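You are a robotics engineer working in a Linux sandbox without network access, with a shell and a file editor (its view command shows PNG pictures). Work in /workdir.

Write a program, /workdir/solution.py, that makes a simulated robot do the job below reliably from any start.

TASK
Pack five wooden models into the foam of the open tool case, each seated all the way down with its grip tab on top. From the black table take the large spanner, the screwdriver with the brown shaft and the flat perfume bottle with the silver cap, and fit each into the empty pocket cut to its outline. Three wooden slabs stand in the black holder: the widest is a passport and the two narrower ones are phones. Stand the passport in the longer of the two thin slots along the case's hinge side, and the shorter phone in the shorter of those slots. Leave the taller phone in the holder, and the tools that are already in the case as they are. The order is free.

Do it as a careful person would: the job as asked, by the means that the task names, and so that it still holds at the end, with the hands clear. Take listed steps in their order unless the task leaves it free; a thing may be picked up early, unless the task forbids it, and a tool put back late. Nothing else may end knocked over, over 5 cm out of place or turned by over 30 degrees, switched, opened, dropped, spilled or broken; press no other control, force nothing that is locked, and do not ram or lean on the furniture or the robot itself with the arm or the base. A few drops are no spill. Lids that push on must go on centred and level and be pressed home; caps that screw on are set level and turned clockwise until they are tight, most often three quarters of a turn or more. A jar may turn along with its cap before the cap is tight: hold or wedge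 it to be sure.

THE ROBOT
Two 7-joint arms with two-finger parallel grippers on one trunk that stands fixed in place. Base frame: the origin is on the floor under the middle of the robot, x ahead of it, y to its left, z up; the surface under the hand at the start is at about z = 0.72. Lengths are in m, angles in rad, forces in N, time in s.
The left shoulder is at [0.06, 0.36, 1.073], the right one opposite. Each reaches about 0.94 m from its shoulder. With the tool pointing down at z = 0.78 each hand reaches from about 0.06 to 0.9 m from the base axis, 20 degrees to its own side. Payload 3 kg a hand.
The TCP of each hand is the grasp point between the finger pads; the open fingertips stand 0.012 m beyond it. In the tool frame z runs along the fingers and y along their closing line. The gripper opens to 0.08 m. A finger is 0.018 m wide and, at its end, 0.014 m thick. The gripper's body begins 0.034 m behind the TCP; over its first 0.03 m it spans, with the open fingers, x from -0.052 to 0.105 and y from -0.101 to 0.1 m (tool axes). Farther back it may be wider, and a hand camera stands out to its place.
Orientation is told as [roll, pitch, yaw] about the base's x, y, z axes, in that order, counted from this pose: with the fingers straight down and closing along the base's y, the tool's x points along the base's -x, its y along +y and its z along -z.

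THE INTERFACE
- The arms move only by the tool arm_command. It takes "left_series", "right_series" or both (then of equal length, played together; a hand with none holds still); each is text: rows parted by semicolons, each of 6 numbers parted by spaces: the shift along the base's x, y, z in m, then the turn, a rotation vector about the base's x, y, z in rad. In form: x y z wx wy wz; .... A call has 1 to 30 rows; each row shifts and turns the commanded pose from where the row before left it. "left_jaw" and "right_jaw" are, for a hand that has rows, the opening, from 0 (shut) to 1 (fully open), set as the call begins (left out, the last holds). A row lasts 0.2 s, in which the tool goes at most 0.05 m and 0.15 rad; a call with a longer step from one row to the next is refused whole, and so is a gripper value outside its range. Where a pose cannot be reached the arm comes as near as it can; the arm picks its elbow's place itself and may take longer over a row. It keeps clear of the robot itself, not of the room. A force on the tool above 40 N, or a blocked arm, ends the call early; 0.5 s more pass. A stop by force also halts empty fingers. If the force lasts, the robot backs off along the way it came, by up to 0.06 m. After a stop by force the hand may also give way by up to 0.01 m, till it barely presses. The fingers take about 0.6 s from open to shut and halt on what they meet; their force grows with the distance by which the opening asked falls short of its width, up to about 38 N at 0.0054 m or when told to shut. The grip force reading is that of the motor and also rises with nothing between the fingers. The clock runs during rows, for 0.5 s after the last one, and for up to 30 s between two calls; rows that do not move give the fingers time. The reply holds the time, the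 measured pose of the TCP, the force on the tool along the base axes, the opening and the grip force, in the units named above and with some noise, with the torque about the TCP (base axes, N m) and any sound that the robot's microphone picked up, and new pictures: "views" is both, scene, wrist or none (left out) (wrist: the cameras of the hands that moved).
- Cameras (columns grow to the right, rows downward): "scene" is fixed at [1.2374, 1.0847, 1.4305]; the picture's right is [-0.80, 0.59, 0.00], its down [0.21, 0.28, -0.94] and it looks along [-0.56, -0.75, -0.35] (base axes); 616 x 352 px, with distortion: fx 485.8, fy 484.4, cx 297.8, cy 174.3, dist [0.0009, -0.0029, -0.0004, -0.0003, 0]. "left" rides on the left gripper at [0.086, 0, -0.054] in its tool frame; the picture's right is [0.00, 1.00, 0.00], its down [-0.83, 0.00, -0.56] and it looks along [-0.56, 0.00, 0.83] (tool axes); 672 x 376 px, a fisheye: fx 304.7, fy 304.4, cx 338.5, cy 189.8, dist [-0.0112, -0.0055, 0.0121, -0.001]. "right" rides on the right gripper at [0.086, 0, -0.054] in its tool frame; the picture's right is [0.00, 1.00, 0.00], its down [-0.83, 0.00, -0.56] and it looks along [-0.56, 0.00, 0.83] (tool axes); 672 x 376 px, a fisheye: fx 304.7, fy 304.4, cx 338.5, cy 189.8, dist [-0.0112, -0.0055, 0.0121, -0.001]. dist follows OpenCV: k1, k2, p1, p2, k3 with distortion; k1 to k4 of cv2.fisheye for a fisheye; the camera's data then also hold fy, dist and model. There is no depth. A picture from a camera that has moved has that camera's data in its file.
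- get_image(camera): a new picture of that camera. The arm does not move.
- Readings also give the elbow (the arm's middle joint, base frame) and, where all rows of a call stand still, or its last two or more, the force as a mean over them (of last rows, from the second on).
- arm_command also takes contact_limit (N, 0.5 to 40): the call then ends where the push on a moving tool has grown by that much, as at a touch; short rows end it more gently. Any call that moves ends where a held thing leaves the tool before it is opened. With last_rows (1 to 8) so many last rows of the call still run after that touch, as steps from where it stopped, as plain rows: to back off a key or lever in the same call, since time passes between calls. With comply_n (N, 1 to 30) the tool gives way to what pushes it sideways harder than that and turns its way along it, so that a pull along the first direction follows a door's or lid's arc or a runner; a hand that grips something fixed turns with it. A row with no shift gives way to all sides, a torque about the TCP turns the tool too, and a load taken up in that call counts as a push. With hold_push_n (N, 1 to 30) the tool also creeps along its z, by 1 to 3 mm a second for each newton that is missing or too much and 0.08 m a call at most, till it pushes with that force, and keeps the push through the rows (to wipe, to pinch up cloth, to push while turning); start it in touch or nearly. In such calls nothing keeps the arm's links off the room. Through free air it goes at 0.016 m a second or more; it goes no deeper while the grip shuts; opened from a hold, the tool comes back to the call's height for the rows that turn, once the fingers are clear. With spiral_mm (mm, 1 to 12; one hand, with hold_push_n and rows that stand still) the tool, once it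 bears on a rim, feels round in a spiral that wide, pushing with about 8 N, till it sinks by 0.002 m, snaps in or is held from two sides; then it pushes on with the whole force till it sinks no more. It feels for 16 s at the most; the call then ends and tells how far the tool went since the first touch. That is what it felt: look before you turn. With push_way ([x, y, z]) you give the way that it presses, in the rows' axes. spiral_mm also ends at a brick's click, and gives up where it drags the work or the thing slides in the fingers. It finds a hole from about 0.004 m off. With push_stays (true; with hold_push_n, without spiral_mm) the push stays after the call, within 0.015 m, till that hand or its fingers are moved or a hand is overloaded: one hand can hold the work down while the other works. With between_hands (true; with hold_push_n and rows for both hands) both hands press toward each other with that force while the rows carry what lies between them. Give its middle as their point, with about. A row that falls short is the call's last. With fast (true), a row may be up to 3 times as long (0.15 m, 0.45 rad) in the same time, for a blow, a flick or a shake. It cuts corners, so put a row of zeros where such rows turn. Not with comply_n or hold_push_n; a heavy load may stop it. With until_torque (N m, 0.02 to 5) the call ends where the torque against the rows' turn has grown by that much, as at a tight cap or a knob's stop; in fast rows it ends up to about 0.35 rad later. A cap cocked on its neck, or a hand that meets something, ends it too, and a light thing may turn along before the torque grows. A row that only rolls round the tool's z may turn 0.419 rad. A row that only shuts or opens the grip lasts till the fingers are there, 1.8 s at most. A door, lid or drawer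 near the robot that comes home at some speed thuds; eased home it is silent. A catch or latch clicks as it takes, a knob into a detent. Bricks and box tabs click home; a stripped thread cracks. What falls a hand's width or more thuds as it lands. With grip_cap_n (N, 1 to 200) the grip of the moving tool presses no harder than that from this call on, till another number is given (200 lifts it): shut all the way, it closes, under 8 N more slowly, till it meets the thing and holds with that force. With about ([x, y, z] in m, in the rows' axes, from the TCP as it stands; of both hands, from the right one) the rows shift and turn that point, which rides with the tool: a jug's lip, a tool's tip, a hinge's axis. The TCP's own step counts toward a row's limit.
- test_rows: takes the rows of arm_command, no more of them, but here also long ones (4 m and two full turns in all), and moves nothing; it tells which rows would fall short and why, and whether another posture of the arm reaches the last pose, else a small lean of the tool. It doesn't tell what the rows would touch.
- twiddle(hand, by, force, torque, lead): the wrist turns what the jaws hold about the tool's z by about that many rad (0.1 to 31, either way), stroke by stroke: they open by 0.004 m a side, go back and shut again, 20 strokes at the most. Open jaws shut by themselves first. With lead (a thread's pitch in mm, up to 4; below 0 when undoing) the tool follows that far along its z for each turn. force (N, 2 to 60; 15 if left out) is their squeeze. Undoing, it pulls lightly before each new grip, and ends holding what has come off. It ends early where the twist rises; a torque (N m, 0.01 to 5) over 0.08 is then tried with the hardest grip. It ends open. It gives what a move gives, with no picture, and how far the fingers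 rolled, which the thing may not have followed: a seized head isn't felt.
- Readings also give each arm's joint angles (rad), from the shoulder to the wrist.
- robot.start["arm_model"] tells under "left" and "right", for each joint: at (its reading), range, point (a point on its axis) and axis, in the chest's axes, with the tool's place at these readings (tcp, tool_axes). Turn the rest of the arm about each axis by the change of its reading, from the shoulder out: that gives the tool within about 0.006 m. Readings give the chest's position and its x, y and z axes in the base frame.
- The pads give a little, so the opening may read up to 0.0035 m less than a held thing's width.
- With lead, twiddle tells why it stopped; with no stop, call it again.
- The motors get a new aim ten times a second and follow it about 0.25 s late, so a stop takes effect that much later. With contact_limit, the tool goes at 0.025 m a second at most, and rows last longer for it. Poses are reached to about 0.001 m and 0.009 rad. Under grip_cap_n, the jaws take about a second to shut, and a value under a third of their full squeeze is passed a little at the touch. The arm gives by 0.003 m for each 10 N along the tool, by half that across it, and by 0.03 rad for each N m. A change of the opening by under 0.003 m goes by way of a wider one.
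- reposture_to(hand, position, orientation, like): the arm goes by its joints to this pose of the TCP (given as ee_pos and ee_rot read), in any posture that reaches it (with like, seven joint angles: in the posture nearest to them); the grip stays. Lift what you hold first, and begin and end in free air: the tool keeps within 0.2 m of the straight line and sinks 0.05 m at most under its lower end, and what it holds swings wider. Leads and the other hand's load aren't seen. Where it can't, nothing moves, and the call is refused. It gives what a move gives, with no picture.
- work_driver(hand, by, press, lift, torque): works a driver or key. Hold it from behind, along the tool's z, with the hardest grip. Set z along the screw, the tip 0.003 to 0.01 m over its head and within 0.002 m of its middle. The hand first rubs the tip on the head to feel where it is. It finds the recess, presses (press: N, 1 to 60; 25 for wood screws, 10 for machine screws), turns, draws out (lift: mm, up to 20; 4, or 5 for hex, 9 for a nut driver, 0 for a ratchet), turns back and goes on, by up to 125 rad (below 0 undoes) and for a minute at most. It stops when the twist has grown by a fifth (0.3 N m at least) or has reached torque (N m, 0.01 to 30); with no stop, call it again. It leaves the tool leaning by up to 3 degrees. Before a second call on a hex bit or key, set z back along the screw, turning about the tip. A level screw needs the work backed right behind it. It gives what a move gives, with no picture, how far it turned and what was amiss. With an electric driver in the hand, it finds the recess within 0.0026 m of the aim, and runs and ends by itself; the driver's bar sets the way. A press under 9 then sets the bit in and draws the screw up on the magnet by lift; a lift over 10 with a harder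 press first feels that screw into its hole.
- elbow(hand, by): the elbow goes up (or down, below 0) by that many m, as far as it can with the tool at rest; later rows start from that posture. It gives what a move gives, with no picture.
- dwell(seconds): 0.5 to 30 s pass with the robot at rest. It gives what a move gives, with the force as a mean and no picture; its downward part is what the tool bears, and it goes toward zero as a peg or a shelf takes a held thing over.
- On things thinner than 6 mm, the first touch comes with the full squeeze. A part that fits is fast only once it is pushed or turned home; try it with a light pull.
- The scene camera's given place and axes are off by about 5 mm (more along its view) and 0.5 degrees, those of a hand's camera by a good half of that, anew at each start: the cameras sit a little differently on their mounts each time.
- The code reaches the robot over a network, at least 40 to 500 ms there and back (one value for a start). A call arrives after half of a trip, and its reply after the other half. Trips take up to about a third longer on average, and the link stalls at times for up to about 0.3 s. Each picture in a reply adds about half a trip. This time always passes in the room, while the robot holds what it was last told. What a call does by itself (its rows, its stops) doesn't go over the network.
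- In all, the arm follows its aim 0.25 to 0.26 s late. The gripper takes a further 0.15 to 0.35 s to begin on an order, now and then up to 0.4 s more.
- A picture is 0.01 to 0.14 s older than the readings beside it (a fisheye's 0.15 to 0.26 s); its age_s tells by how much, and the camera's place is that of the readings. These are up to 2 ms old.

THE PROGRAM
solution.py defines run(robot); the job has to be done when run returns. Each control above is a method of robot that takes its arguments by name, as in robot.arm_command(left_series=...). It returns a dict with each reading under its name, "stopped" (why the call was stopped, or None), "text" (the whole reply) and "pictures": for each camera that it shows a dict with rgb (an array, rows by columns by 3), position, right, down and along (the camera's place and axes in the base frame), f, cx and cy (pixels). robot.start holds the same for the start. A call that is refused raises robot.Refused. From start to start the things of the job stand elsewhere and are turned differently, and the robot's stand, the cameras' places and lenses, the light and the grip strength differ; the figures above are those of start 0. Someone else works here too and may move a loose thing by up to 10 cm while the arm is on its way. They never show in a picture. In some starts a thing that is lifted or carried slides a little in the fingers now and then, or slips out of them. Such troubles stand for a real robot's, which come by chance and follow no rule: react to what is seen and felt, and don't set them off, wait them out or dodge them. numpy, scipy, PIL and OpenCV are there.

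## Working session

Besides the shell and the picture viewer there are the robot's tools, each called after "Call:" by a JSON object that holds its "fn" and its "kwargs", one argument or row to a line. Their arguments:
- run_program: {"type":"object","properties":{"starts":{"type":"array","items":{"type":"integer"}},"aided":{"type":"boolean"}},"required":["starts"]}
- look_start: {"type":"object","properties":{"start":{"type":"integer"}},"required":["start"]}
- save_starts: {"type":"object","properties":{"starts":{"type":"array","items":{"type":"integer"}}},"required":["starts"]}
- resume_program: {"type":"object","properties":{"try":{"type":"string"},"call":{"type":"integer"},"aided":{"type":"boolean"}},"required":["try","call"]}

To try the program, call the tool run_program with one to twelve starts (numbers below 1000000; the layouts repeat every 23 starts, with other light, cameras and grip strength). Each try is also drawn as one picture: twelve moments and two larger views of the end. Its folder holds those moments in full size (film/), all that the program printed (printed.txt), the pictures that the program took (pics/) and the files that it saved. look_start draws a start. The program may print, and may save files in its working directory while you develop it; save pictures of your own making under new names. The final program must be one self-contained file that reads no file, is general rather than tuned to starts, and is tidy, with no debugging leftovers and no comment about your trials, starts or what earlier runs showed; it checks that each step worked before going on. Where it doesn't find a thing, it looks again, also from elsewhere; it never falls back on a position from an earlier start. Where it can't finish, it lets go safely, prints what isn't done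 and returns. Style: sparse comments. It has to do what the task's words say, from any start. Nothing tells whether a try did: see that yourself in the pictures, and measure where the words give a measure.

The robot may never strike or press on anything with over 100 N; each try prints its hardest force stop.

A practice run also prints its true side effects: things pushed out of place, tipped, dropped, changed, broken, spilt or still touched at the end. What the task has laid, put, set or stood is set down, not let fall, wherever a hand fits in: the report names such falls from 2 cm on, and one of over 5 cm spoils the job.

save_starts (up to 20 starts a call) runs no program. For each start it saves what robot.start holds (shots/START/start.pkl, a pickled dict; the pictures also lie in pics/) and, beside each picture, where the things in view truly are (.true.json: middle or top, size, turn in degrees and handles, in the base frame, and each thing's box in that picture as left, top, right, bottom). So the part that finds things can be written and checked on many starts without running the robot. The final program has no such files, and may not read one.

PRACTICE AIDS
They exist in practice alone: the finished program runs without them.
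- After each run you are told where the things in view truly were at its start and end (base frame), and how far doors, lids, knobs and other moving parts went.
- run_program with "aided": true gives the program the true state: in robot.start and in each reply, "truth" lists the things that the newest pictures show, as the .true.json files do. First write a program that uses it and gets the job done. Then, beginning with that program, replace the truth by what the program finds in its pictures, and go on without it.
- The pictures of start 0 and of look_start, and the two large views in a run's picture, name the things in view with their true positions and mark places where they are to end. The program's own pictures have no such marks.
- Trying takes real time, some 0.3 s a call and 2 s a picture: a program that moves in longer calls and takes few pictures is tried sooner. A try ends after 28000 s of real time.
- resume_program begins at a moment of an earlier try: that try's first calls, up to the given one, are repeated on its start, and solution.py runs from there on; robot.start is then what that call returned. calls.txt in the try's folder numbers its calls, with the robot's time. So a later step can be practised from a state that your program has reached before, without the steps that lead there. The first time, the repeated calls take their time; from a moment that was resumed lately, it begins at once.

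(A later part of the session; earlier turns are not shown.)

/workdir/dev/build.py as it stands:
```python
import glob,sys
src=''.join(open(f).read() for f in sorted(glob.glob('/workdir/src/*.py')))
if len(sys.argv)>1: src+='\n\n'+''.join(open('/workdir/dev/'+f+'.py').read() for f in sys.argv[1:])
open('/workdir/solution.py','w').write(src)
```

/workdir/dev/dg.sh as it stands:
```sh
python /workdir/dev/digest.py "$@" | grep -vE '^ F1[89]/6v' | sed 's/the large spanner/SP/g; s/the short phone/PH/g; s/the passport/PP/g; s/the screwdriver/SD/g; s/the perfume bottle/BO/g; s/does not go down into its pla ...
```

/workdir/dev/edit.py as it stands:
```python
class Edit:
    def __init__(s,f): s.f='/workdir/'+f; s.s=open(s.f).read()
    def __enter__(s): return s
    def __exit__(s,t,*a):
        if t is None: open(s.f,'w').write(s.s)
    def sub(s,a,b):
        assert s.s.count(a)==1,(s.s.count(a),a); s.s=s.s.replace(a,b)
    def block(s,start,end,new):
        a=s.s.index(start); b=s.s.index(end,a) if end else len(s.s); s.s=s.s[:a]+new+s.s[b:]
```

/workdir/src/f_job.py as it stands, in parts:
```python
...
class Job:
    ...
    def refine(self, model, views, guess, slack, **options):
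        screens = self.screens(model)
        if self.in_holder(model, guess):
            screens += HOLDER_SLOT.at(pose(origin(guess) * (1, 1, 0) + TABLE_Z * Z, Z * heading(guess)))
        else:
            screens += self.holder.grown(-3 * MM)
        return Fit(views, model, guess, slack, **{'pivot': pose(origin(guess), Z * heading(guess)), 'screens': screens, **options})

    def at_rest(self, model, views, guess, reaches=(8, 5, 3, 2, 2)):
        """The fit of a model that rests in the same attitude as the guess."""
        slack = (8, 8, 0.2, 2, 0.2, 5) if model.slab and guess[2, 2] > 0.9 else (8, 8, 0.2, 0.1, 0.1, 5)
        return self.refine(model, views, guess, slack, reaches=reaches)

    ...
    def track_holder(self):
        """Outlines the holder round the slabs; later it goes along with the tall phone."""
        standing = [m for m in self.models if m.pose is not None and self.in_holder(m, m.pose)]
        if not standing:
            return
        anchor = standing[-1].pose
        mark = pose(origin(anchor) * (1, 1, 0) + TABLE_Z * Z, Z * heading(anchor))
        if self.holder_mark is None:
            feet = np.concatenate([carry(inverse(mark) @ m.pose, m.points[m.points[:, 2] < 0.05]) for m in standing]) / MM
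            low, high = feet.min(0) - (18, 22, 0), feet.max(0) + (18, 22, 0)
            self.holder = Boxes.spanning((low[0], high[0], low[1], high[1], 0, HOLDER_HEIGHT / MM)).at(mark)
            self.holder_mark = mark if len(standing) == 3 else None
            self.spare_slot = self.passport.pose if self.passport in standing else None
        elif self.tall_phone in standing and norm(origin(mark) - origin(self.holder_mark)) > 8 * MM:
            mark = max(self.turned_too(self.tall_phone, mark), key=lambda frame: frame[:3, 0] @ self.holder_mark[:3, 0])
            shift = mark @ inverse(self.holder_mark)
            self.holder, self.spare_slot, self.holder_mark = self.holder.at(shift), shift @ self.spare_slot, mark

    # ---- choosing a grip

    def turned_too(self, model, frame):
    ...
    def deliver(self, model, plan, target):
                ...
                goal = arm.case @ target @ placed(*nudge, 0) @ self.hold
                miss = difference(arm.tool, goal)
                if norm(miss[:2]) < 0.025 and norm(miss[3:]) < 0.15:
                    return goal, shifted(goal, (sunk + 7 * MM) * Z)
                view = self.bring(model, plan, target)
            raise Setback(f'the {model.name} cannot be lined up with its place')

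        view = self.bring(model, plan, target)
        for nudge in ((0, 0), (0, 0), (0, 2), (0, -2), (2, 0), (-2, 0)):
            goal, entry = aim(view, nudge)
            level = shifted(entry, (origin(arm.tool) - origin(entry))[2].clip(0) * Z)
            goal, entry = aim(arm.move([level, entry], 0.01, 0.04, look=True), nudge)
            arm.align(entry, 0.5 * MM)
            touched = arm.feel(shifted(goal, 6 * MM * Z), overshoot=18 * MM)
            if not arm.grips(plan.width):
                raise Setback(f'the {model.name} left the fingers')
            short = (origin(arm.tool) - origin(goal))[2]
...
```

```bash
cd /workdir && N=30 W=200 sh dev/dg.sh 016; cat dev/slips.sh; for r in 009 011 013 014 016; do sh dev/slips.sh $r; done 2>&1 | cut -c1-150
```

```text
== 016_start55 
 P18 bottle r w7 20 t80 !28 stopped in row 11 (right hand): the held thing left the tool; the c
 F34/3v@0.72 ottle 0.82 ;
 P34 bottle r w7 20 t147
 P51 ssport r w7 5 t199
 P66 phone l w41 -20 stage t240 cpu15
 P88 phone r w7 10 t308
 P107 driver l w7 30 t358
 P127 panner r w0 0 stage t409
 F141/3v@0.72 anner 0.86 ;
 P141 panner r w7 5 t470
 calls 162 pictures 58 cpu 93 clock 530.8 wall 778
== 016_start58 
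 P18 bottle r w7 20 t74
 P38 ssport r w7 20 t137
 P53 phone l w41 -20 stage t176 !64 stopped in row 7 (left hand): the held thing left the tool; the com
 F70/3v@0.72 phone 0.86 ;phone 0.8 ;
 P70 phone l w41 -20 stage t237
 P86 phone r w7 20 t286
 P104 driver r w7 25 t333
 P120 panner l w0 0 stage t374
 F134/3v@0.72 anner 0.91 ;
 P134 panner r w7 -0 t431 !146 stopped in row 7 (right hand): the held thing left the tool; the c
 F153/3v@0.72 anner 0.92 ;
 P153 panner r w7 -0 t485
 calls 175 pictures 64 cpu 99 clock 542.1 wall 814
== 016_start59 
 P18 bottle r w7 20 t72
 P36 ssport r w7 20 t135
 P52 phone l w41 -20 stage t175
 P72 phone r w7 20 t233
 P91 driver l w7 25 t282
 P111 panner r w0 -0 stage t330
 F125/3v@0.72 anner 0.95 ;
 P125 panner r w7 -0 t389
 calls 145 pictures 53 cpu 84 clock 442.1 wall 709
== 016_start78 
 P18 bottle r w7 20 t82
 P37 ssport r w7 5 t151
 P53 phone l w41 -20 stage t194 cpu14
 P73 phone r w7 10 t261 feel89:T34.2 !89 PH left the fingers
 F95/3v@0.93 phone 0.83 e3;
 P95 driver l w7 30 t334 !107 stopped in row 18 (left hand): the held thing left the tool; the c
 F112/3v@0.72 river 0.9 ;
 P112 driver l w7 30 t383
 P131 panner r w0 -0 stage t430
 F145/3v@0.72 anner 0.97 ;
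 P145 panner r w7 5 t493
 calls 164 pictures 60 cpu 92 clock 552.6 wall 800
== 016_start81 
 P18 bottle r w7 20 t75
 P37 ssport r w7 20 t138
 P55 phone l w41 -20 stage t179
 P72 phone r w7 20 t231
 P91 driver r w7 25 t279
 P107 panner l w0 0 stage t321
 F120/3v@0.72 anner 0.91 ;
 P120 panner r w7 -0 t376
 calls 141 pictures 53 cpu 79 clock 435.9 wall 705
== 016_start82 
 P18 bottle r w7 20 t76
 P37 ssport r w7 20 t143 !46 stopped in row 7 (right hand): the held thing left the tool; the co
 F51/3v@0.72 sport 0.89 ;phone 0.91 ;phone 0.81 ;
 P51 ssport r w7 20 t182
 P66 phone l w41 -20 stage t227 feel82:T55.5 feel88:T55.7 feel94:T55.4 feel100:T55.5 feel106:T55.6 feel112:T55.5 !113 PH NOTDOWN
 P122 phone l w41 -20 stage t346 !131 stopped in row 10 (left hand): the held thing left the tool; the c
 F137/3v@0.72 phone 0.87 ;phone 0.79 ;
 P137 phone l w41 -20 stage t401 feel152:T55.5 feel158:T55.7
 P164 phone r w7 15 t470
 P181 driver l w7 25 t517
 P199 panner r w0 -0 stage t565
 F213/3v@0.72 anner 0.98 ;
 P213 panner r w7 -0 t625
 calls 235 pictures 88 cpu 126 clock 681.3 wall 1127
for d in $(for r in "$@"; do ls -d /workdir/runs/$r*; done); do
awk -v d=$(basename $d) '/^PLAN/{p=$3" "$4; for(i=1;i<=NF;i++) if($i~/^w[0-9]/) w=$i} /shut/{s=$2; f=$4} /STOP/{match($0,/row [0-9]+/); r=substr($0,RSTART,RLENGTH); n=split($0,a,"["); h=($0~/left hand/)?a[n-1]:a[n]; print d,p,w,f"N","call+"($2-s),r,h,($0~/left the tool/?"":substr($0,1,90))} /SETBACK/&&!/left the tool/{print d,"   ",$0} /SOUND/{print d,"    sound call+"($2-s),$3,$4,$5}' $d/log.txt | cut -c1-150; done
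009_start11     SETBACK 117 the large spanner is not where it was
009_start14     SETBACK 120 the large spanner cannot be carried in this grip
009_start20     SETBACK 103 the screwdriver is not where it was
009_start9     SETBACK 142 the large spanner cannot be carried in this grip
011_start30 perfume bottle w7 27.9N call+2 row 9 0.3517, -0.0291, 0.8665] 
011_start30 short phone w41 28.1N call+2 row 7 0.4046, -0.3559, 0.9659]  
011_start30 screwdriver left w7 28.1N call+2 row 9 0.4497, 0.4204, 0.8796]  
011_start30     SETBACK 128 the screwdriver is not where it was
011_start30 large spanner w7 28.4N call+2 row 13 0.4441, 0.1954, 0.9166] 
011_start30     sound call+2 ['heard: thud'] 
011_start30     SETBACK 180 the large spanner is not where it was
011_start31 short phone w41 26.5N call+2 row 7 0.3566, -0.356, 0.9725]  
011_start39     sound call+2 ['heard: thud, thud']
011_start39 perfume bottle w7 31.9N call+3 row 2 0.3015, -0.0311, 1.0337] 
011_start39     SETBACK 33 the perfume bottle is not where it was
011_start40     SETBACK 114 the large spanner is not where it was
013_start47 large spanner w56 33.6N call+2 row 10 0.425, 0.0082, 0.8856] 
013_start47 large spanner w56 33.3N call+2 row 15 0.4266, 0.0112, 0.9561] 
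013_start47     sound call+2 ['heard: thud'] 
013_start47 large spanner w56 34.4N call+2 row 12 0.4176, 0.0157, 0.9063] 
013_start48 perfume bottle w7 24.7N call+2 row 12 0.3521, 0.0697, 0.9155] 
013_start48     SETBACK 126 the screwdriver is not where it was
013_start50 perfume bottle w7 23.8N call+2 row 10 0.3028, -0.0299, 0.8847] 
013_start50 screwdriver right w7 23.5N call+2 row 9 0.361, 0.2596, 0.8712] 
013_start51     SETBACK 91 the screwdriver is not where it was
013_start54 perfume bottle w7 31.2N call+2 row 7 0.3003, -0.0295, 0.8486] 
013_start54 passport right w7 30.6N call+2 row 7 0.3577, -0.21, 0.9628] 
013_start54     sound call+2 ['heard: thud'] 
013_start54 large spanner w7 31.2N call+3 row 1 0.441, 0.1195, 1.0069]  
013_start55 short phone w41 36.3N call+2 row 8 0.406, -0.3061, 0.9731]  
013_start55     SETBACK 106 the screwdriver is not where it was
013_start56 short phone w7 26.2N call+2 row 7 0.4085, -0.2121, 0.9672] 
013_start57 large spanner w7 31.3N call+2 row 8 0.4188, 0.2211, 0.8464] 
014_start58     SETBACK 123 the large spanner cannot be carried in this grip
014_start58     SETBACK 123 the large spanner cannot be carried in this grip
014_start58     SETBACK 143 the large spanner cannot be carried in this grip
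014_start58     SETBACK 143 the large spanner cannot be carried in this grip
014_start58     SETBACK 162 the large spanner cannot be carried in this grip
014_start58     SETBACK 162 the large spanner cannot be carried in this grip
014_start58     SETBACK 178 the large spanner cannot be carried in this grip
014_start58     SETBACK 178 the large spanner cannot be carried in this grip
014_start58     SETBACK 194 the large spanner cannot be carried in this grip
014_start58     SETBACK 194 the large spanner cannot be carried in this grip
014_start58     SETBACK 211 the large spanner cannot be carried in this grip
014_start58     SETBACK 211 the large spanner cannot be carried in this grip
014_start58     SETBACK 228 the large spanner cannot be carried in this grip
014_start58     SETBACK 228 the large spanner cannot be carried in this grip
014_start58     SETBACK 247 the large spanner cannot be carried in this grip
014_start58     SETBACK 247 the large spanner cannot be carried in this grip
014_start58     SETBACK 264 the large spanner cannot be carried in this grip
014_start58     SETBACK 264 the large spanner cannot be carried in this grip
014_start58     SETBACK 279 the large spanner cannot be carried in this grip
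014_start58     SETBACK 279 the large spanner cannot be carried in this grip
014_start58     SETBACK 295 the large spanner cannot be carried in this grip
014_start58     SETBACK 295 the large spanner cannot be carried in this grip
014_start58     SETBACK 312 the large spanner cannot be carried in this grip
014_start58     SETBACK 312 the large spanner cannot be carried in this grip
014_start58     SETBACK 330 the large spanner cannot be carried in this grip
014_start58     SETBACK 330 the large spanner cannot be carried in this grip
014_start58     SETBACK 346 the large spanner cannot be carried in this grip
014_start58     SETBACK 346 the large spanner cannot be carried in this grip
014_start58 large spanner w64 19.3N call+3 row 24 0.5394, 0.1584, 0.8883] 
014_start61 perfume bottle w7 21.0N call+2 row 11 0.4017, 0.0689, 0.9082] 
014_start63 perfume bottle w7 20.2N call+2 row 17 0.302, -0.0315, 1.0074] 
014_start63     sound call+2 ['heard: thud'] 
014_start63 short phone w7 20.1N call+2 row 10 0.3556, -0.2101, 1.0083] 
014_start65 short phone w41 43.0N call+2 row 7 0.3551, -0.2547, 0.9651]  
014_start65 short phone w41 43.2N call+2 row 7 0.3563, -0.2569, 0.9647]  
014_start65 screwdriver left w7 43.3N call+2 row 9 0.4206, 0.2961, 0.8751]  
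014_start67 passport right w7 29.4N call+2 row 8 0.359, -0.162, 0.969] 
014_start67 passport right w7 29.1N call+2 row 7 0.3582, -0.1653, 0.9584] 
014_start67 screwdriver left w7 28.8N call+3 row 12 0.5359, 0.2286, 1.0713]  
014_start67     sound call+3 ['heard: thud'] 
016_start55 perfume bottle w7 35.8N call+2 row 11 0.3515, 0.0196, 0.9034] 
016_start55     sound call+2 ['heard: thud'] 
016_start58 short phone w41 19.8N call+2 row 7 0.3574, -0.3553, 0.9677]  
016_start58 large spanner w7 20.0N call+2 row 7 0.3698, 0.1348, 0.8353] 
016_start78 short phone w7 21.2N call+8 row 21 0.8215, -0.2795, 1.0041] 
016_start78     SETBACK 89 the short phone left the fingers
016_start78 screwdriver left w7 20.9N call+2 row 18 0.3641, 0.3248, 1.0211]  
016_start78     sound call+2 ['heard: thud'] 
016_start82 passport right w7 38.3N call+2 row 7 0.3593, -0.2109, 0.9632] 
016_start82     SETBACK 113 the short phone does not go down into its place
016_start82 short phone w41 38.1N call+2 row 10 0.3581, -0.3558, 1.0101]  
```

```bash
cd /workdir && sed -n 1,200p runs/016_start82/log.txt | grep -vE "^  fit.*(ottle|panner|driver)" | cut -c1-190 | sed -n 1,95p
```

```text
CAL right (862.3 -176.7 928.3|-0.0 0.0 0.1) [-2.  -1.3  0.4] [ 4.  -1.   5.1] 1.084 1.074
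CAL left (862.6 -176.5 928.5|-0.0 0.0 -0.0) [1.  0.9 6.2] [-1.1  0.7  5.1] 1.083 1.06
FOUND 18 6 0.72 e bottle (298.8 -42.0 720.4|0.0 0.0 -91.6) [0.91, 0.59, 0.23, 0.22, 0.23] true-est [0.2 1.  0. ] yaw -73.0 tilt 90
FOUND 18 6 0.72 passport (360.7 -212.4 743.8|-1.2 0.0 90.2) [0.69, 0.9, 0.66, 0.33, 0.44] true-est [-1.2  0.4 -0.1] yaw -90.0 tilt 0
FOUND 18 6 0.72 rt phone (358.3 -356.6 744.0|-0.1 0.0 89.8) [0.81, 0.38, 0.83, 0.69, 0.62, 0.75, 0.83, 0.69, 0.84] true-est [-0.3  0.6 -0.3] yaw -90.0 tilt 0
FOUND 18 6 0.72 ewdriver (395.0 433.3 720.1|-0.0 0.1 -93.4) [0.2, 0.68, 0.31, 0.19, 0.22, 0.84, 0.61, 0.84, 0.55, 0.53] true-est [ 1.   0.7 -0.6] yaw -93.0 tilt 0
FOUND 18 6 0.72  spanner (473.9 -16.0 719.3|-0.0 -0.0 130.2) [0.73, 0.84, 0.73, 0.84, 0.74, 0.84, 0.84, 0.84, 0.84, 0.73] true-est [0.1 0.  0.2] yaw 130.0 tilt 0
FOUND 18 6 0.72 ll phone (386.8 -356.4 743.9|-0.1 0.0 90.1) [0.56, 0.86, 0.6, 0.73, 0.58] true-est [-0.7  0.4 -0.2] yaw -90.0 tilt 0
PLAN 18 perfume bottle right w7 yaw 180 tilt 20 (-205.8 -77.1 -24.0|0.0 0.0 -90.0) t 75.6 cpu 2
   call 21 reposture_to
   shut 29 0.0066 38.0 [-0.4, -0.4, 0.6]
   feel 35 True 0.6 1.6 0.5 -0.2 0.1 0.1 [0.2, -0.1, 0.3]
PLAN 37 passport right w7 yaw 0 tilt 20 (-198.2 -151.5 -85.0|0.0 0.0 180.0) t 143.2 cpu 3
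  fit 39 passport (347.6 -212.5 743.8|4.7 0.0 90.1) m 0.77 n 155 moved -13.1 -0.1 -0.0 -0.0 5.9 -0.0 true-est [4.4 0.4 0.1] yaw -90.0 tilt 0
  fit 39 passport (347.6 -212.5 743.8|4.7 0.0 90.1) m 0.77 n 155 moved -13.1 -10.1 -0.0 -0.0 5.9 -0.0 true-est [4.4 0.4 0.1] yaw -90.0 tilt 0
  fit 39 passport (347.6 -212.5 743.8|4.7 0.1 90.1) m 0.76 n 156 moved -13.2 9.9 -0.0 -0.1 5.9 -0.0 true-est [4.4 0.4 0.1] yaw -90.0 tilt 0
  fit 39 passport (360.9 -195.9 743.8|-1.5 0.0 90.1) m 0.47 n 171 moved 0.3 -3.5 0.0 0.0 -0.3 -0.0 true-est [ -1.  -16.1  -0.1] yaw -90.0 tilt 0
  fit 39 passport (347.1 -236.6 743.8|4.9 -0.0 90.4) m 0.56 n 155 moved -13.7 -4.2 0.0 -0.0 6.1 0.3 true-est [ 4.6 24.6  0.1] yaw -90.0 tilt 0
   shut 44 0.0069 38.3 [2.5, 0.4, -0.2]
  fit 45 passport (349.3 -209.1 744.9|4.3 -1.5 90.4) m 0.90 n 59 moved 1.3 3.4 1.1 1.5 -0.2 0.2 true-est [ 2.2 -1.1  0. ] yaw -89.0 tilt 3
   STOP 46 stopped in row 7 (right hand): the held thing left the tool; the commanded pose is now the [0.329, 0.5583, 1.2212] [0.3593, -0.2109, 0.9632]
SETBACK 46 stopped in row 7 (right hand): the held thing left the tool; the commanded pose is now the measured 
FOUND 51 3 0.72 passport (356.8 -213.4 743.8|-0.0 0.2 91.6) [0.89, 0.58, 0.3, 0.41, 0.39] true-est [ 0.3  0.2 -0.2] yaw -88.0 tilt 0
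FOUND 51 3 0.72 rt phone (358.0 -356.4 743.9|-0.2 0.1 90.7) [0.52, 0.47, 0.3, 0.91, 0.3] true-est [-0.7  0.3 -0.2] yaw -89.0 tilt 0
FOUND 51 3 0.72 ll phone (386.2 -354.9 743.9|-0.2 -0.1 91.4) [0.29, 0.81, 0.41, 0.26, 0.21, 0.81, 0.81, 0.37, 0.68] true-est [-0.8 -1.  -0.2] yaw -89.0 tilt 0
PLAN 51 passport right w7 yaw 0 tilt 20 (-198.2 -151.5 -85.0|0.0 0.0 180.0) t 182.2 cpu 3
  fit 53 passport (356.5 -213.7 743.8|-0.0 0.1 91.8) m 0.96 n 93 moved -0.3 -0.2 -0.0 0.0 -0.0 0.2 true-est [ 0.5  0.5 -0.2] yaw -88.0 tilt 0
   shut 56 0.0069 37.8 [-0.2, -0.1, -0.6]
  fit 57 passport (356.1 -210.8 743.7|-0.1 -1.2 91.7) m 0.87 n 75 moved -0.4 2.9 -0.2 1.3 -0.0 -0.1 true-est [-0.  -0.7  1. ] yaw -88.0 tilt 0
  fit 59 passport (665.2 -326.5 954.3|-0.8 0.5 -179.9) m 0.76 n 89 moved 1.0 0.7 0.9 0.5 -0.2 -0.3 true-est [-0.6 -0.5 -0.6] yaw 0.0 tilt 0
  fit 59 passport (665.0 -326.4 953.2|-0.8 0.4 -179.9) m 0.75 n 88 moved 0.8 0.8 6.8 0.5 -0.1 -0.3 true-est [-0.4 -0.5  0.5] yaw 0.0 tilt 0
  fit 59 passport (665.1 -326.5 953.4|-0.8 0.5 -179.9) m 0.76 n 88 moved 6.5 0.7 2.2 0.5 -0.2 -0.3 true-est [-0.4 -0.5  0.3] yaw 0.0 tilt 0
  fit 59 passport (665.0 -326.5 953.0|-0.8 0.5 -179.9) m 0.75 n 89 moved 6.5 0.7 8.8 0.5 -0.2 -0.3 true-est [-0.4 -0.5  0.7] yaw 0.0 tilt 0
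  fit 59 passport (665.7 -327.6 958.7|-0.2 -2.1 -179.8) m 0.70 n 96 moved -4.2 -0.4 3.3 -0.0 2.4 -0.2 true-est [-4.3 -0.1 -5. ] yaw 0.0 tilt 0
  fit 59 passport (694.5 -326.0 951.7|-1.0 9.8 180.0) m 0.38 n 130 moved 24.7 1.2 3.3 0.7 -9.5 -0.4 true-est [-18.   -0.8   3. ] yaw 0.0 tilt 0
  fit 59 passport (665.0 -326.4 953.5|-0.8 0.4 -179.9) m 0.75 n 88 moved 15.8 0.9 -0.2 0.6 -6.1 -0.3 true-est [-0.5 -0.6  0.2] yaw 0.0 tilt 0
  fit 59 passport (664.9 -326.5 953.2|-0.8 0.4 -179.9) m 0.76 n 88 moved 15.8 0.8 6.5 0.5 -6.1 -0.3 true-est [-0.4 -0.5  0.5] yaw 0.0 tilt 0
  fit 59 passport (665.1 -326.5 953.4|-0.8 0.5 -179.9) m 0.76 n 88 moved 21.5 0.8 1.8 0.5 -6.2 -0.4 true-est [-0.4 -0.5  0.3] yaw 0.0 tilt 0
  fit 59 passport (664.9 -326.5 953.0|-0.8 0.4 -179.9) m 0.76 n 88 moved 21.3 0.8 8.4 0.5 -6.1 -0.3 true-est [-0.4 -0.5  0.7] yaw 0.0 tilt 0
  fit 59 passport (646.5 -327.3 950.0|-0.3 -7.6 -179.5) m 0.63 n 57 moved -8.3 -0.1 -5.8 -0.0 1.9 0.1 true-est [ 7.9 -0.4  4.3] yaw 0.0 tilt 0
  fit 59 passport (665.6 -327.8 958.5|-0.2 -2.1 -179.8) m 0.70 n 96 moved 10.7 -0.5 9.7 -0.1 -3.6 -0.2 true-est [-4.2  0.  -4.8] yaw 0.0 tilt 0
  fit 59 passport (665.2 -326.4 953.7|-0.8 0.5 -179.9) m 0.75 n 88 moved -14.0 0.8 -0.9 0.5 5.8 -0.2 true-est [-0.6 -0.6 -0. ] yaw 0.0 tilt 0
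  fit 59 passport (667.7 -328.3 937.1|0.4 2.6 179.8) m 0.66 n 94 moved -11.4 -1.1 -10.5 -0.6 3.7 -0.6 true-est [-0.4 -0.3 16.7] yaw 0.0 tilt 0
  fit 59 passport (665.1 -326.5 953.2|-0.8 0.5 -179.9) m 0.75 n 88 moved -8.4 0.7 0.8 0.5 5.8 -0.2 true-est [-0.5 -0.5  0.4] yaw 0.0 tilt 0
  fit 59 passport (665.1 -326.6 953.0|-0.7 0.5 -179.9) m 0.75 n 88 moved -8.5 0.6 7.5 0.5 5.8 -0.2 true-est [-0.4 -0.5  0.7] yaw 0.0 tilt 0
  fit 59 passport (681.9 -328.0 960.4|-0.0 5.2 -179.8) m 0.38 n 107 moved -2.9 -0.8 3.7 -0.2 1.1 -0.2 true-est [-11.3   0.1  -6.4] yaw 0.0 tilt 0
  fit 59 passport (694.8 -326.0 951.8|-1.0 9.9 180.0) m 0.39 n 131 moved 10.0 1.2 2.1 0.7 -3.6 -0.3 true-est [-18.1  -0.8   3. ] yaw 0.0 tilt 0
  fit 60 passport (663.6 -331.1 933.5|0.2 -0.2 -179.7) m 0.74 n 115 moved -0.5 0.1 -1.8 0.1 0.2 0.2 true-est [-0.8 -0.2  1.1] yaw 0.0 tilt 1
  fit 60 passport (663.6 -330.6 932.4|0.0 -0.1 180.0) m 0.71 n 86 moved -0.6 0.6 4.1 0.3 0.1 -0.1 true-est [-0.7 -0.5  2.2] yaw 0.0 tilt 1
  fit 60 passport (663.6 -330.5 932.8|-0.0 -0.1 -180.0) m 0.69 n 84 moved 5.1 0.7 -0.5 0.3 0.1 0.0 true-est [-0.7 -0.5  1.8] yaw 0.0 tilt 1
  fit 60 passport (663.5 -331.1 932.2|0.2 -0.0 -179.9) m 0.73 n 109 moved 5.0 0.1 5.9 0.1 0.0 0.0 true-est [-0.5 -0.2  2.5] yaw 0.0 tilt 1
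  fit 60 passport (684.6 -330.4 936.2|0.0 5.4 -179.8) m 0.55 n 96 moved 14.8 0.7 -1.2 0.3 -5.4 0.2 true-est [-14.8  -0.6  -1.2] yaw 0.0 tilt 1
  fit 60 passport (684.7 -330.0 932.1|-0.2 5.6 -179.9) m 0.58 n 93 moved 14.9 1.2 1.8 0.5 -5.6 0.1 true-est [-14.6  -0.8   2.9] yaw 0.0 tilt 1
  fit 60 passport (663.7 -330.4 933.4|-0.0 -0.2 -179.9) m 0.71 n 84 moved 14.4 0.7 -2.3 0.3 -5.9 0.1 true-est [-0.9 -0.5  1.2] yaw 0.0 tilt 1
  fit 60 passport (657.7 -330.8 935.7|0.1 -2.8 -179.9) m 0.62 n 87 moved 8.5 0.4 7.0 0.2 -3.2 0.2 true-est [ 1.7 -0.4 -1. ] yaw 0.0 tilt 1
  fit 60 passport (657.5 -330.9 936.0|0.2 -2.9 -179.9) m 0.64 n 85 moved 13.9 0.3 2.4 0.1 -3.1 0.2 true-est [ 1.8 -0.3 -1.3] yaw 0.0 tilt 1
  fit 60 passport (663.9 -330.2 931.7|-0.1 0.1 -179.9) m 0.60 n 83 moved 20.4 0.9 5.0 0.4 -6.1 0.1 true-est [-0.9 -0.6  3. ] yaw 0.0 tilt 1
  fit 60 passport (666.3 -330.9 938.1|0.3 -2.7 -180.0) m 0.53 n 87 moved 11.5 0.3 0.3 0.1 -3.3 0.1 true-est [-6.8 -0.4 -3.4] yaw 0.0 tilt 1
  fit 60 passport (663.9 -330.6 934.8|0.1 -2.1 -179.9) m 0.65 n 85 moved 9.0 0.5 4.0 0.2 -3.9 0.1 true-est [-3.5 -0.5 -0.1] yaw 0.0 tilt 1
  fit 60 passport (663.6 -331.0 933.4|0.2 -0.2 -179.7) m 0.74 n 115 moved -15.4 0.1 -3.1 0.1 6.2 0.2 true-est [-0.8 -0.2  1.2] yaw 0.0 tilt 1
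  fit 60 passport (663.6 -330.6 932.5|0.0 -0.0 180.0) m 0.71 n 86 moved -15.4 0.5 3.0 0.3 6.0 -0.1 true-est [-0.7 -0.5  2.2] yaw 0.0 tilt 1
  fit 60 passport (664.1 -330.8 935.4|0.1 -0.0 -179.9) m 0.68 n 91 moved -9.3 0.4 0.9 0.2 6.0 0.0 true-est [-1.1 -0.4 -0.7] yaw 0.0 tilt 1
  fit 60 passport (663.5 -330.7 932.1|0.2 -0.0 179.8) m 0.74 n 98 moved -9.9 0.4 4.7 0.2 6.0 -0.3 true-est [-0.5 -0.5  2.5] yaw 0.0 tilt 1
  fit 60 passport (685.0 -330.5 936.7|0.1 7.1 -179.7) m 0.44 n 126 moved 0.4 0.6 -1.9 0.2 -1.1 0.2 true-est [-13.   -0.6  -1.5] yaw 0.0 tilt 1
  fit 60 passport (694.2 -329.5 932.3|-0.4 9.7 -180.0) m 0.43 n 134 moved 9.5 1.6 0.7 0.7 -3.7 0.0 true-est [-18.9  -1.    3.4] yaw 0.0 tilt 1
   feel 64 True -1.3 -0.0 -0.9 0.1 0.1 0.2 [0.5, 0.3, 0.1]
  fit 66 passport (662.6 -328.7 843.4|0.0 -0.1 -179.7) m 0.80 n 93 moved -1.8 -0.2 0.0 -0.1 0.1 0.2 true-est [-0.7 -0.4  0.2] yaw 0.0 tilt 0
PLAN 66 short phone left w41 yaw 270 tilt -20 (-501.7 -35.1 -184.7|-0.0 0.0 90.1) t 227.3 cpu 10
   call 69 reposture_to
  fit 71 rt phone (358.1 -356.1 743.9|-0.1 0.0 90.6) m 0.85 n 181 moved 0.1 0.4 -0.0 0.1 0.1 -0.1 true-est [-1.   0.  -0.2] yaw -89.0 tilt 0
   shut 74 0.0414 37.4 [-0.1, -0.2, 0.5]
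  fit 75 rt phone (358.0 -356.3 744.5|-0.3 0.1 91.2) m 0.78 n 132 moved -0.1 -0.2 0.6 -0.1 -0.2 0.6 true-est [-0.6  0.1 -0.8] yaw -89.0 tilt 0
  fit 76 rt phone (358.3 -357.0 874.1|-0.2 0.0 90.9) m 0.82 n 203 moved -0.0 -0.1 0.6 0.0 -0.1 0.4 true-est [-1.  -0.1 -0.4] yaw -89.0 tilt 0
  fit 77 rt phone (359.9 -210.6 825.0|-0.3 0.1 90.7) m 0.88 n 203 moved 0.1 -0.1 0.0 -0.1 -0.2 0.2 true-est [-0.6 -0.5 -0.3] yaw -90.0 tilt 0
  fit 78 rt phone (360.7 -212.3 805.2|0.1 0.2 89.7) m 0.89 n 203 moved -0.1 0.1 -0.0 -0.0 -0.1 -0.5 true-est [-0.9  0.1 -0.5] yaw -90.0 tilt 1
   feel 82 True 0.4 1.0 55.5 -0.1 -0.4 0.0 [-0.3, -0.3, -0.6]
  fit 83 rt phone (361.8 -211.9 819.2|-0.4 0.1 91.1) m 0.88 n 203 moved 0.0 -0.1 0.1 0.0 -0.0 1.0 true-est [-0.3 -0.3 -0.5] yaw -90.0 tilt 0
  fit 84 rt phone (360.6 -211.5 806.1|0.3 0.1 89.3) m 0.90 n 203 moved -0.4 0.1 -0.1 -0.0 0.2 -0.8 true-est [-0.9 -0.6 -0.4] yaw -91.0 tilt 1
   feel 88 True 0.0 -0.7 55.7 0.3 -0.2 0.4 [0.6, -0.7, 0.4]
  fit 89 rt phone (358.8 -211.0 818.5|1.0 -0.7 91.2) m 0.80 n 206 moved -1.9 0.3 -0.2 0.3 1.2 0.8 true-est [-0.2 -0.1  0.2] yaw -90.0 tilt 1
  fit 90 rt phone (360.0 -211.7 805.4|-0.8 0.4 89.2) m 0.89 n 205 moved 1.7 -0.3 0.2 -0.3 -1.0 -0.7 true-est [-1.   0.1 -0.7] yaw -91.0 tilt 1
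   feel 94 True 0.5 -0.3 55.4 -0.4 -0.3 0.1 [0.7, 0.1, 0.0]
  fit 95 rt phone (358.6 -212.1 818.3|0.4 0.2 90.9) m 0.82 n 207 moved -1.4 0.3 -0.1 0.3 0.8 0.7 true-est [-0.2 -0.1  0.4] yaw -90.0 tilt 0
  fit 96 rt phone (364.4 -210.1 806.4|-0.8 -0.0 89.3) m 0.89 n 205 moved 1.3 -0.2 0.1 -0.2 -0.8 -0.7 true-est [-0.3  0.1 -0.7] yaw -91.0 tilt 1
   feel 100 True 0.2 -0.8 55.5 -0.2 -0.1 -0.3 [-0.2, -0.8, -0.1]
  fit 101 rt phone (362.6 -212.1 819.0|-0.3 0.4 89.5) m 0.88 n 220 moved -0.0 -0.1 0.1 -0.1 -0.2 -0.3 true-est [-0.2 -0.5 -0.3] yaw -90.0 tilt 0
  fit 102 rt phone (361.7 -209.3 805.3|-0.2 -0.1 90.0) m 0.86 n 220 moved -0.1 0.2 -0.1 0.1 0.1 -0.0 true-est [-0.4 -0.6 -0.6] yaw -90.0 tilt 0
   feel 106 True 1.2 -0.3 55.6 -0.3 0.3 -0.0 [0.1, 0.2, -0.6]
  fit 107 rt phone (358.9 -210.3 818.7|1.5 0.1 90.5) m 0.79 n 206 moved -2.4 0.2 -0.3 0.2 1.2 0.5 true-est [ 0.2 -0.8 -0. ] yaw -90.0 tilt 1
  fit 107 rt phone (363.7 -211.1 810.6|-1.4 0.6 90.2) m 0.52 n 245 moved 2.4 -0.5 -1.5 -0.3 -1.7 0.2 true-est [-0.9 -0.7  8.2] yaw -90.0 tilt 1
  fit 107 rt phone (361.3 -210.6 819.0|0.5 0.3 90.3) m 0.90 n 204 moved -5.6 -0.0 -2.0 0.1 0.2 0.2 true-est [-0.9 -0.8 -0.3] yaw -90.0 tilt 1
  fit 108 rt phone (361.0 -212.9 806.1|-0.4 -0.1 90.2) m 0.86 n 205 moved -0.1 -0.0 -0.1 -0.0 -0.0 -0.2 true-est [-0.6  0.1 -0.4] yaw -90.0 tilt 0
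   feel 112 True -1.5 -0.5 55.5 0.1 -0.3 0.0 [0.7, -0.3, 0.0]
SETBACK 113 the short phone does not go down into its place
  fit 114 rt phone (359.8 -212.1 971.4|0.1 -0.2 90.6) m 0.92 n 206 moved -0.2 -0.1 -0.1 0.0 0.4 0.5 true-est [-0.9 -0.6  0.3] yaw -90.0 tilt 0
```

```bash
cd /workdir && grep -h "^FOUND" runs/01[1346]*/log.txt | grep -E "phone|passport" | grep -v None | awk '{print $NF}' | sort | uniq -c; sed -n 1,175p src/c_vision.py
```

```text
    154 0


# ---------------------------------------------------------------- seeing

LENS_AXES = np.array([(0, 1, 0), (-0.8272, 0, -0.5619), (-0.5619, 0, 0.8272)]).T
LENS_PLACE = np.array([0.086, 0, -0.054])


class Camera:
    """What is learnt about a hand camera: how it sits on its mount, and its colour cast."""

    def __init__(self):
        self.mount = pose(LENS_PLACE @ LENS_AXES)
        self.green_gain = self.blue_gain = 1.0


class View:
    """A picture from a hand camera."""

    def __init__(self, picture, tool, opening, camera):
        self.picture, self.tool, self.camera = picture, tool, camera
        left, _, right = np.linalg.svd(np.stack([picture[k] for k in ('right', 'down', 'along')], 1))
        self.base = pose(origin(tool))
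        self.base[:3, :3] = left @ right
        self.gripper = gripper_boxes(opening + 3 * MM).at(tool).grown(2 * MM)
        self.rgb = cv2.GaussianBlur(np.asarray(picture['rgb'], np.float32), (0, 0), 0.6)
        self.grey = self.rgb.mean(2)
        red, green, blue = np.moveaxis(self.rgb, 2, 0)
        self.wood = np.maximum(red - camera.blue_gain * blue, -3)
        brown = np.where(self.grey < 170, np.minimum(self.wood, 4 * (red - camera.green_gain * green)), self.wood)
        self.wooden = np.maximum(np.clip((brown - 6) / 8, 0, 1), np.clip((self.grey - 190) / 40, 0, 0.7))

    @property
    def frame(self):
        return self.base @ self.camera.mount

    def project(self, points):
        frame, lens = self.frame, self.picture
        local = (points - origin(frame)) @ frame[:3, :3]
        radius = np.hypot(local[..., 0], local[..., 1]) + 1e-12
        angle = np.minimum(np.arctan2(radius, local[..., 2]), 1.4)
        scale = angle * np.polyval([*lens['dist'][3::-1], 1], angle ** 2) / radius
        return local[..., :2] * scale[..., None] * (lens['f'], lens['fy']) + (lens['cx'], lens['cy'])

    def shows(self, points, screens=Boxes()):
        pixels = self.project(points)
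        size = np.array(self.grey.shape[::-1])
        inside = ((pixels > 4) & (pixels < size - 5)).all(-1) & (norm(pixels - size / 2) < 0.48 * size[0])
        inside[inside] = ~(self.gripper + screens).hide(origin(self.frame), points[inside])
        return inside

    def sample(self, image, points):
        return lookup(image, self.project(points))


def lookup(image, pixels):
    grid = np.ascontiguousarray(pixels, np.float32)
    if grid.ndim == 2:
        return lookup(image, grid[None])[0]
    if not grid.size:
        return np.zeros(grid.shape[:2] + image.shape[2:])
    return cv2.remap(image, grid, None, cv2.INTER_LINEAR, borderMode=cv2.BORDER_REPLICATE)


def expected_edges(view, shape, frame, screens, reach):
    """The edge samples that should show: their index, place, direction, darker side and whether they are contours."""
    eye = origin(view.frame)
    points = carry(frame, shape.edges[:, :3])
    along, first, second = (shape.edges[:, k:k + 3] @ frame[:3, :3].T for k in (3, 6, 9))
    kind = shape.edges[:, 12]
    sight = unit(eye - points)
    facing_first, facing_second = dot(first, sight), dot(second, sight)
    body = shape.solid.at(frame)
    contour = ((facing_first > 0) != (facing_second > 0)) & (kind != GROOVE)
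    contour[contour] = ~body.hide(eye, points[contour] - 0.1 * sight[contour])
    rise = first[:, 2] - second[:, 2]
    lit = np.where(rise > 0, facing_first, facing_second) > 0.1
    lit &= (abs(rise) > 0.5) & (np.maximum(first[:, 2], second[:, 2]) > 0.4)
    crease = lit & (facing_first > 0) & (facing_second > 0) & (kind == WOOD)
    darker = np.where(crease[:, None], -np.where(rise[:, None] > 0, first, second), first + second)
    darker[kind == GROOVE] = -second[kind == GROOVE]
    keep = (contour | crease | (kind == GROOVE)) & (abs(dot(along, sight)) < 0.99)
    keep[keep] = view.shows(points[keep], screens + body)
    faint, bright = keep & ~lit, keep & crease
    if faint.any() and bright.any():
        gaps = norm(view.project(points[faint])[:, None] - view.project(points[bright]))
        keep[faint] = gaps.min(1) > reach + 2
    return np.flatnonzero(keep), points[keep], along[keep], darker[keep], contour[keep]


def measure_edges(view, shape, frame, screens, reach):
    """Searches across each expected edge; gives its index, offset and strength, and how the offset moves."""
    index, points, along, darker, contour = expected_edges(view, shape, frame, screens, reach)
    pixels = view.project(points)
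    motion = np.stack([view.project(points + 1e-5 * axis) - pixels for axis in (X, Y, Z)], -1) / 1e-5
    tangent = unit(np.einsum('nij,nj->ni', motion, along))
    normal = tangent[:, ::-1] * (1, -1)
    gradient = np.einsum('ni,nij->nj', normal, motion)
    side = np.where(dot(gradient, darker) < 0, -1, 1)[:, None]
    normal, gradient = normal * side, gradient * side

    offsets = np.arange(-reach - 2.5, reach + 2.6, 0.5)
    line = pixels[:, None] + offsets[:, None] * normal[:, None]
    grey, wood = (sum(lookup(image, line + k * tangent[:, None]) for k in (-1, 0, 1)) / 3 for image in (view.grey, view.wood))
    drop, fading = (grey[:, 2:-6] - grey[:, 6:-2]) / 2, (wood[:, :-8] - wood[:, 8:]) / 4
    outline = (abs(drop) + fading) * np.clip(fading / 1.5, 0, 1)
    drop = np.where(contour[:, None], np.where(shape.edges[index, 12, None] == METAL, abs(drop), outline), drop)
    before, middle, after = drop[:, :-2], drop[:, 1:-1], drop[:, 2:]
    offsets = offsets[5:-5]
    peaks = np.where((middle >= before) & (middle > after), np.maximum(middle, 0), 0)
    best = np.arange(len(index)), (np.sqrt(peaks) * np.exp(-0.7 * (offsets / reach) ** 2)).argmax(1)
    bend = np.maximum(2 * middle[best] - before[best] - after[best], 1e-6)
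    found = offsets[best[1]] + 0.25 * np.clip((after[best] - before[best]) / bend, -1, 1)
    return index, found, peaks[best], points, gradient


def twist_rows(pivot, points, gradient):
    local, pull = carry(inverse(pivot), points), gradient @ pivot[:3, :3]
    return np.c_[pull, np.cross(local, pull)]


class Fit:
    """Pose of a shape fitted to the edges in some views.

    The shape may move from its first guess along and about the pivot's axes, by about `slack` (mm and degrees).
    With `calibrate`, the mount of the views' camera is fitted too.
    """

    MOUNT_SLACK = np.r_[4 * MM, 4 * MM, 6 * MM, np.full(3, 0.4 * DEG)]
    NOISE = 1.0

    def __init__(self, views, shape, guess, slack, pivot=None, screens=Boxes(), reaches=(8, 5, 3, 2, 2), calibrate=False):
        pivot = shifted(np.eye(4), origin(guess)) if pivot is None else pivot
        slack = np.r_[np.multiply(slack, [MM] * 3 + [DEG] * 3), self.MOUNT_SLACK if calibrate else np.full(6, 1e-9), 0.3]
        state = np.zeros(13)
        mount = views[0].camera.mount
        self.pose, self.match, self.count = guess, 0.0, 0
        for reach in reaches:
            rows, found, strength = [], [], []
            for view in views:
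                _, offset, power, points, gradient = measure_edges(view, shape, self.pose, screens, reach)
                rows.append(np.c_[twist_rows(pivot, points, gradient), -twist_rows(view.frame, points, gradient), np.ones(len(points))])
                found.append(offset)
                strength.append(power)
            rows, found, strength = np.concatenate(rows), np.concatenate(found) - state[12], np.concatenate(strength)
            if len(found) < 12:
                self.match = 0.0
                return
            trust = np.clip((strength - 1.0) / 4, 0, 1)
            step = np.zeros(13)
            for scale in np.geomspace(reach / 2, max(reach / 6, 0.4), 6):
                weight = trust / (1 + ((found - rows @ step) / scale) ** 2) / self.NOISE ** 2
                information = rows.T @ (rows * weight[:, None]) + np.diag(slack ** -2.0)
                step = np.linalg.solve(information, rows.T @ (weight * found) - state / slack ** 2)
            state += step
            self.pose = pivot @ pose(state[:3], state[3:6]) @ inverse(pivot) @ guess
            if calibrate:
                views[0].camera.mount = mount @ pose(state[6:9], state[9:12])
            self.misses = found - rows @ step
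            self.count = len(found)
            self.match = float(np.mean((abs(self.misses) < 1.0) & (strength > 1.5)))

    @property
    def score(self):
        return self.match * min(1, self.count / 100)


def best_fit(fits, enough):
    """Goes through the fits until one matches well enough; a later one must be clearly better to be preferred."""
    best = None
    for fit in fits:
        if best is None or fit.match > best.match + 0.07 and fit.count > best.count / 2:
            best = fit
        if best.match > enough:
            break
```

```bash
cd /workdir && export OMP_NUM_THREADS=1 && python - <<'E'
import sys; sys.path.insert(0,'dev')
from edit import Edit
with Edit('src/f_job.py') as e:
    e.sub('''        slack = (8, 8, 0.2, 2, 0.2, 5) if model.slab and guess[2, 2] > 0.9 else (8, 8, 0.2, 0.1, 0.1, 5)
        return self.refine(model, views, guess, slack, reaches=reaches)''','''        return self.refine(model, views, guess, (8, 8, 0.2, 0.1, 0.1, 5), reaches=reaches)''')
    e.sub('''            self.spare_slot = self.passport.pose if self.passport in standing else None
''','')
    e.sub('''shift @ self.spare_slot, mark
''','''shift @ self.spare_slot, mark
        if self.passport in standing:
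            self.spare_slot = self.passport.pose
''')
    e.sub("(2, 0), (-2, 0)):","(2, 0), (-2, 0), (0, 4), (0, -4)):")
E
cp -r src src_v14; (timeout 560 python dev/mc.py slab 0 8 > /tmp/a.txt &  timeout 560 python dev/mc.py slab 8 16 > /tmp/b.txt; wait); cat /tmp/a.txt /tmp/b.txt
```

```text
0 t phone (-383.8 65.5 -203.2 | 90.00 0.00 114.22) lw0 rw0 lw41 lw71 rw7  52s
1 assport (-407.4 18.1 -202.2 | 90.00 0.00 -168.19) NONE FAIL 10s
2 t phone (-367.6 -42.1 -203.2 | 90.00 0.00 52.69) NONE FAIL 12s
3 t phone (-494.3 109.5 -203.2 | 90.00 0.00 -4.97) rw0 NONE FAIL 24s
4 t phone (-364.1 -169.6 -203.2 | 90.00 0.00 140.13) NONE FAIL 13s
5 t phone (-385.8 -97.3 -203.2 | 90.00 0.00 149.79) NONE FAIL 10s
6 assport (-365.6 -66.7 -202.2 | 90.00 0.00 -106.41) NONE FAIL 13s
7 t phone (-560.5 -327.9 -203.2 | 90.00 0.00 96.22) rw71 rw41 rw7  31s
8 t phone (-597.3 -142.3 -203.2 | 90.00 0.00 -174.15) lw0 rw41 rw7  24s
9 assport (-360.1 -17.9 -202.2 | 90.00 0.00 -74.24) NONE FAIL 10s
10 t phone (-370.0 -108.6 -203.2 | 90.00 0.00 72.24) NONE FAIL 11s
11 assport (-481.8 112.3 -202.2 | 90.00 0.00 -36.86) lw0 lw47 rw7  22s
12 t phone (-359.3 -153.0 -203.2 | 90.00 0.00 79.30) NONE FAIL 11s
13 t phone (-409.2 -117.4 -203.2 | 90.00 0.00 -170.43) NONE FAIL 14s
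14 assport (-355.6 -4.7 -202.2 | 90.00 0.00 101.09) NONE FAIL 9s
15 t phone (-357.3 -159.9 -203.2 | 90.00 0.00 -71.32) NONE FAIL 9s
```

```bash
cd /workdir && export OMP_NUM_THREADS=1 && (python dev/mock.py 13 0.004 1 | tail -4 & python dev/mock.py 2 0.004 2 | tail -4; wait) && python dev/build.py && grep -nE "truth|open\(|pickle|print\(" solution.py | grep -v "arm.open\|def open"
```

```text
PLAN rt phone right w7 yaw 0 tilt 10 at [ 1.  0. -3.] -> seat t214 cpu2
PLAN ewdriver left w51 yaw 270 tilt 45 at [-62.  -8.   1.] -> seat t247 cpu5
PLAN  spanner right w7 yaw 0 tilt -15 at [-1.  0. -4.] -> seat t297 cpu3
END [2, 0.004, 2] [1, 1, 1, 1, 1] calls 120 clock 340 slips 1 hits 0 cpu 56
PLAN ewdriver left w7 yaw 0 tilt 25 at [-60.   0.  -3.] -> seat t212 cpu2
PLAN  spanner right w0 yaw 230 tilt -0 at [101.  23.  -4.] -> STAGE (-501.6 226.0 -208.0 | 0.00 0.00 130.00) t251 cpu9
PLAN  spanner right w7 yaw 0 tilt -0 at [-0.  0. -6.] -> seat t300 cpu3
END [13, 0.004, 1] [1, 1, 1, 1, 1] calls 118 clock 341 slips 0 hits 0 cpu 56
1628:                print(f'Not done: the {model.name} is not packed ({troubles[model] or "it does not lie in its seat"}).')
```

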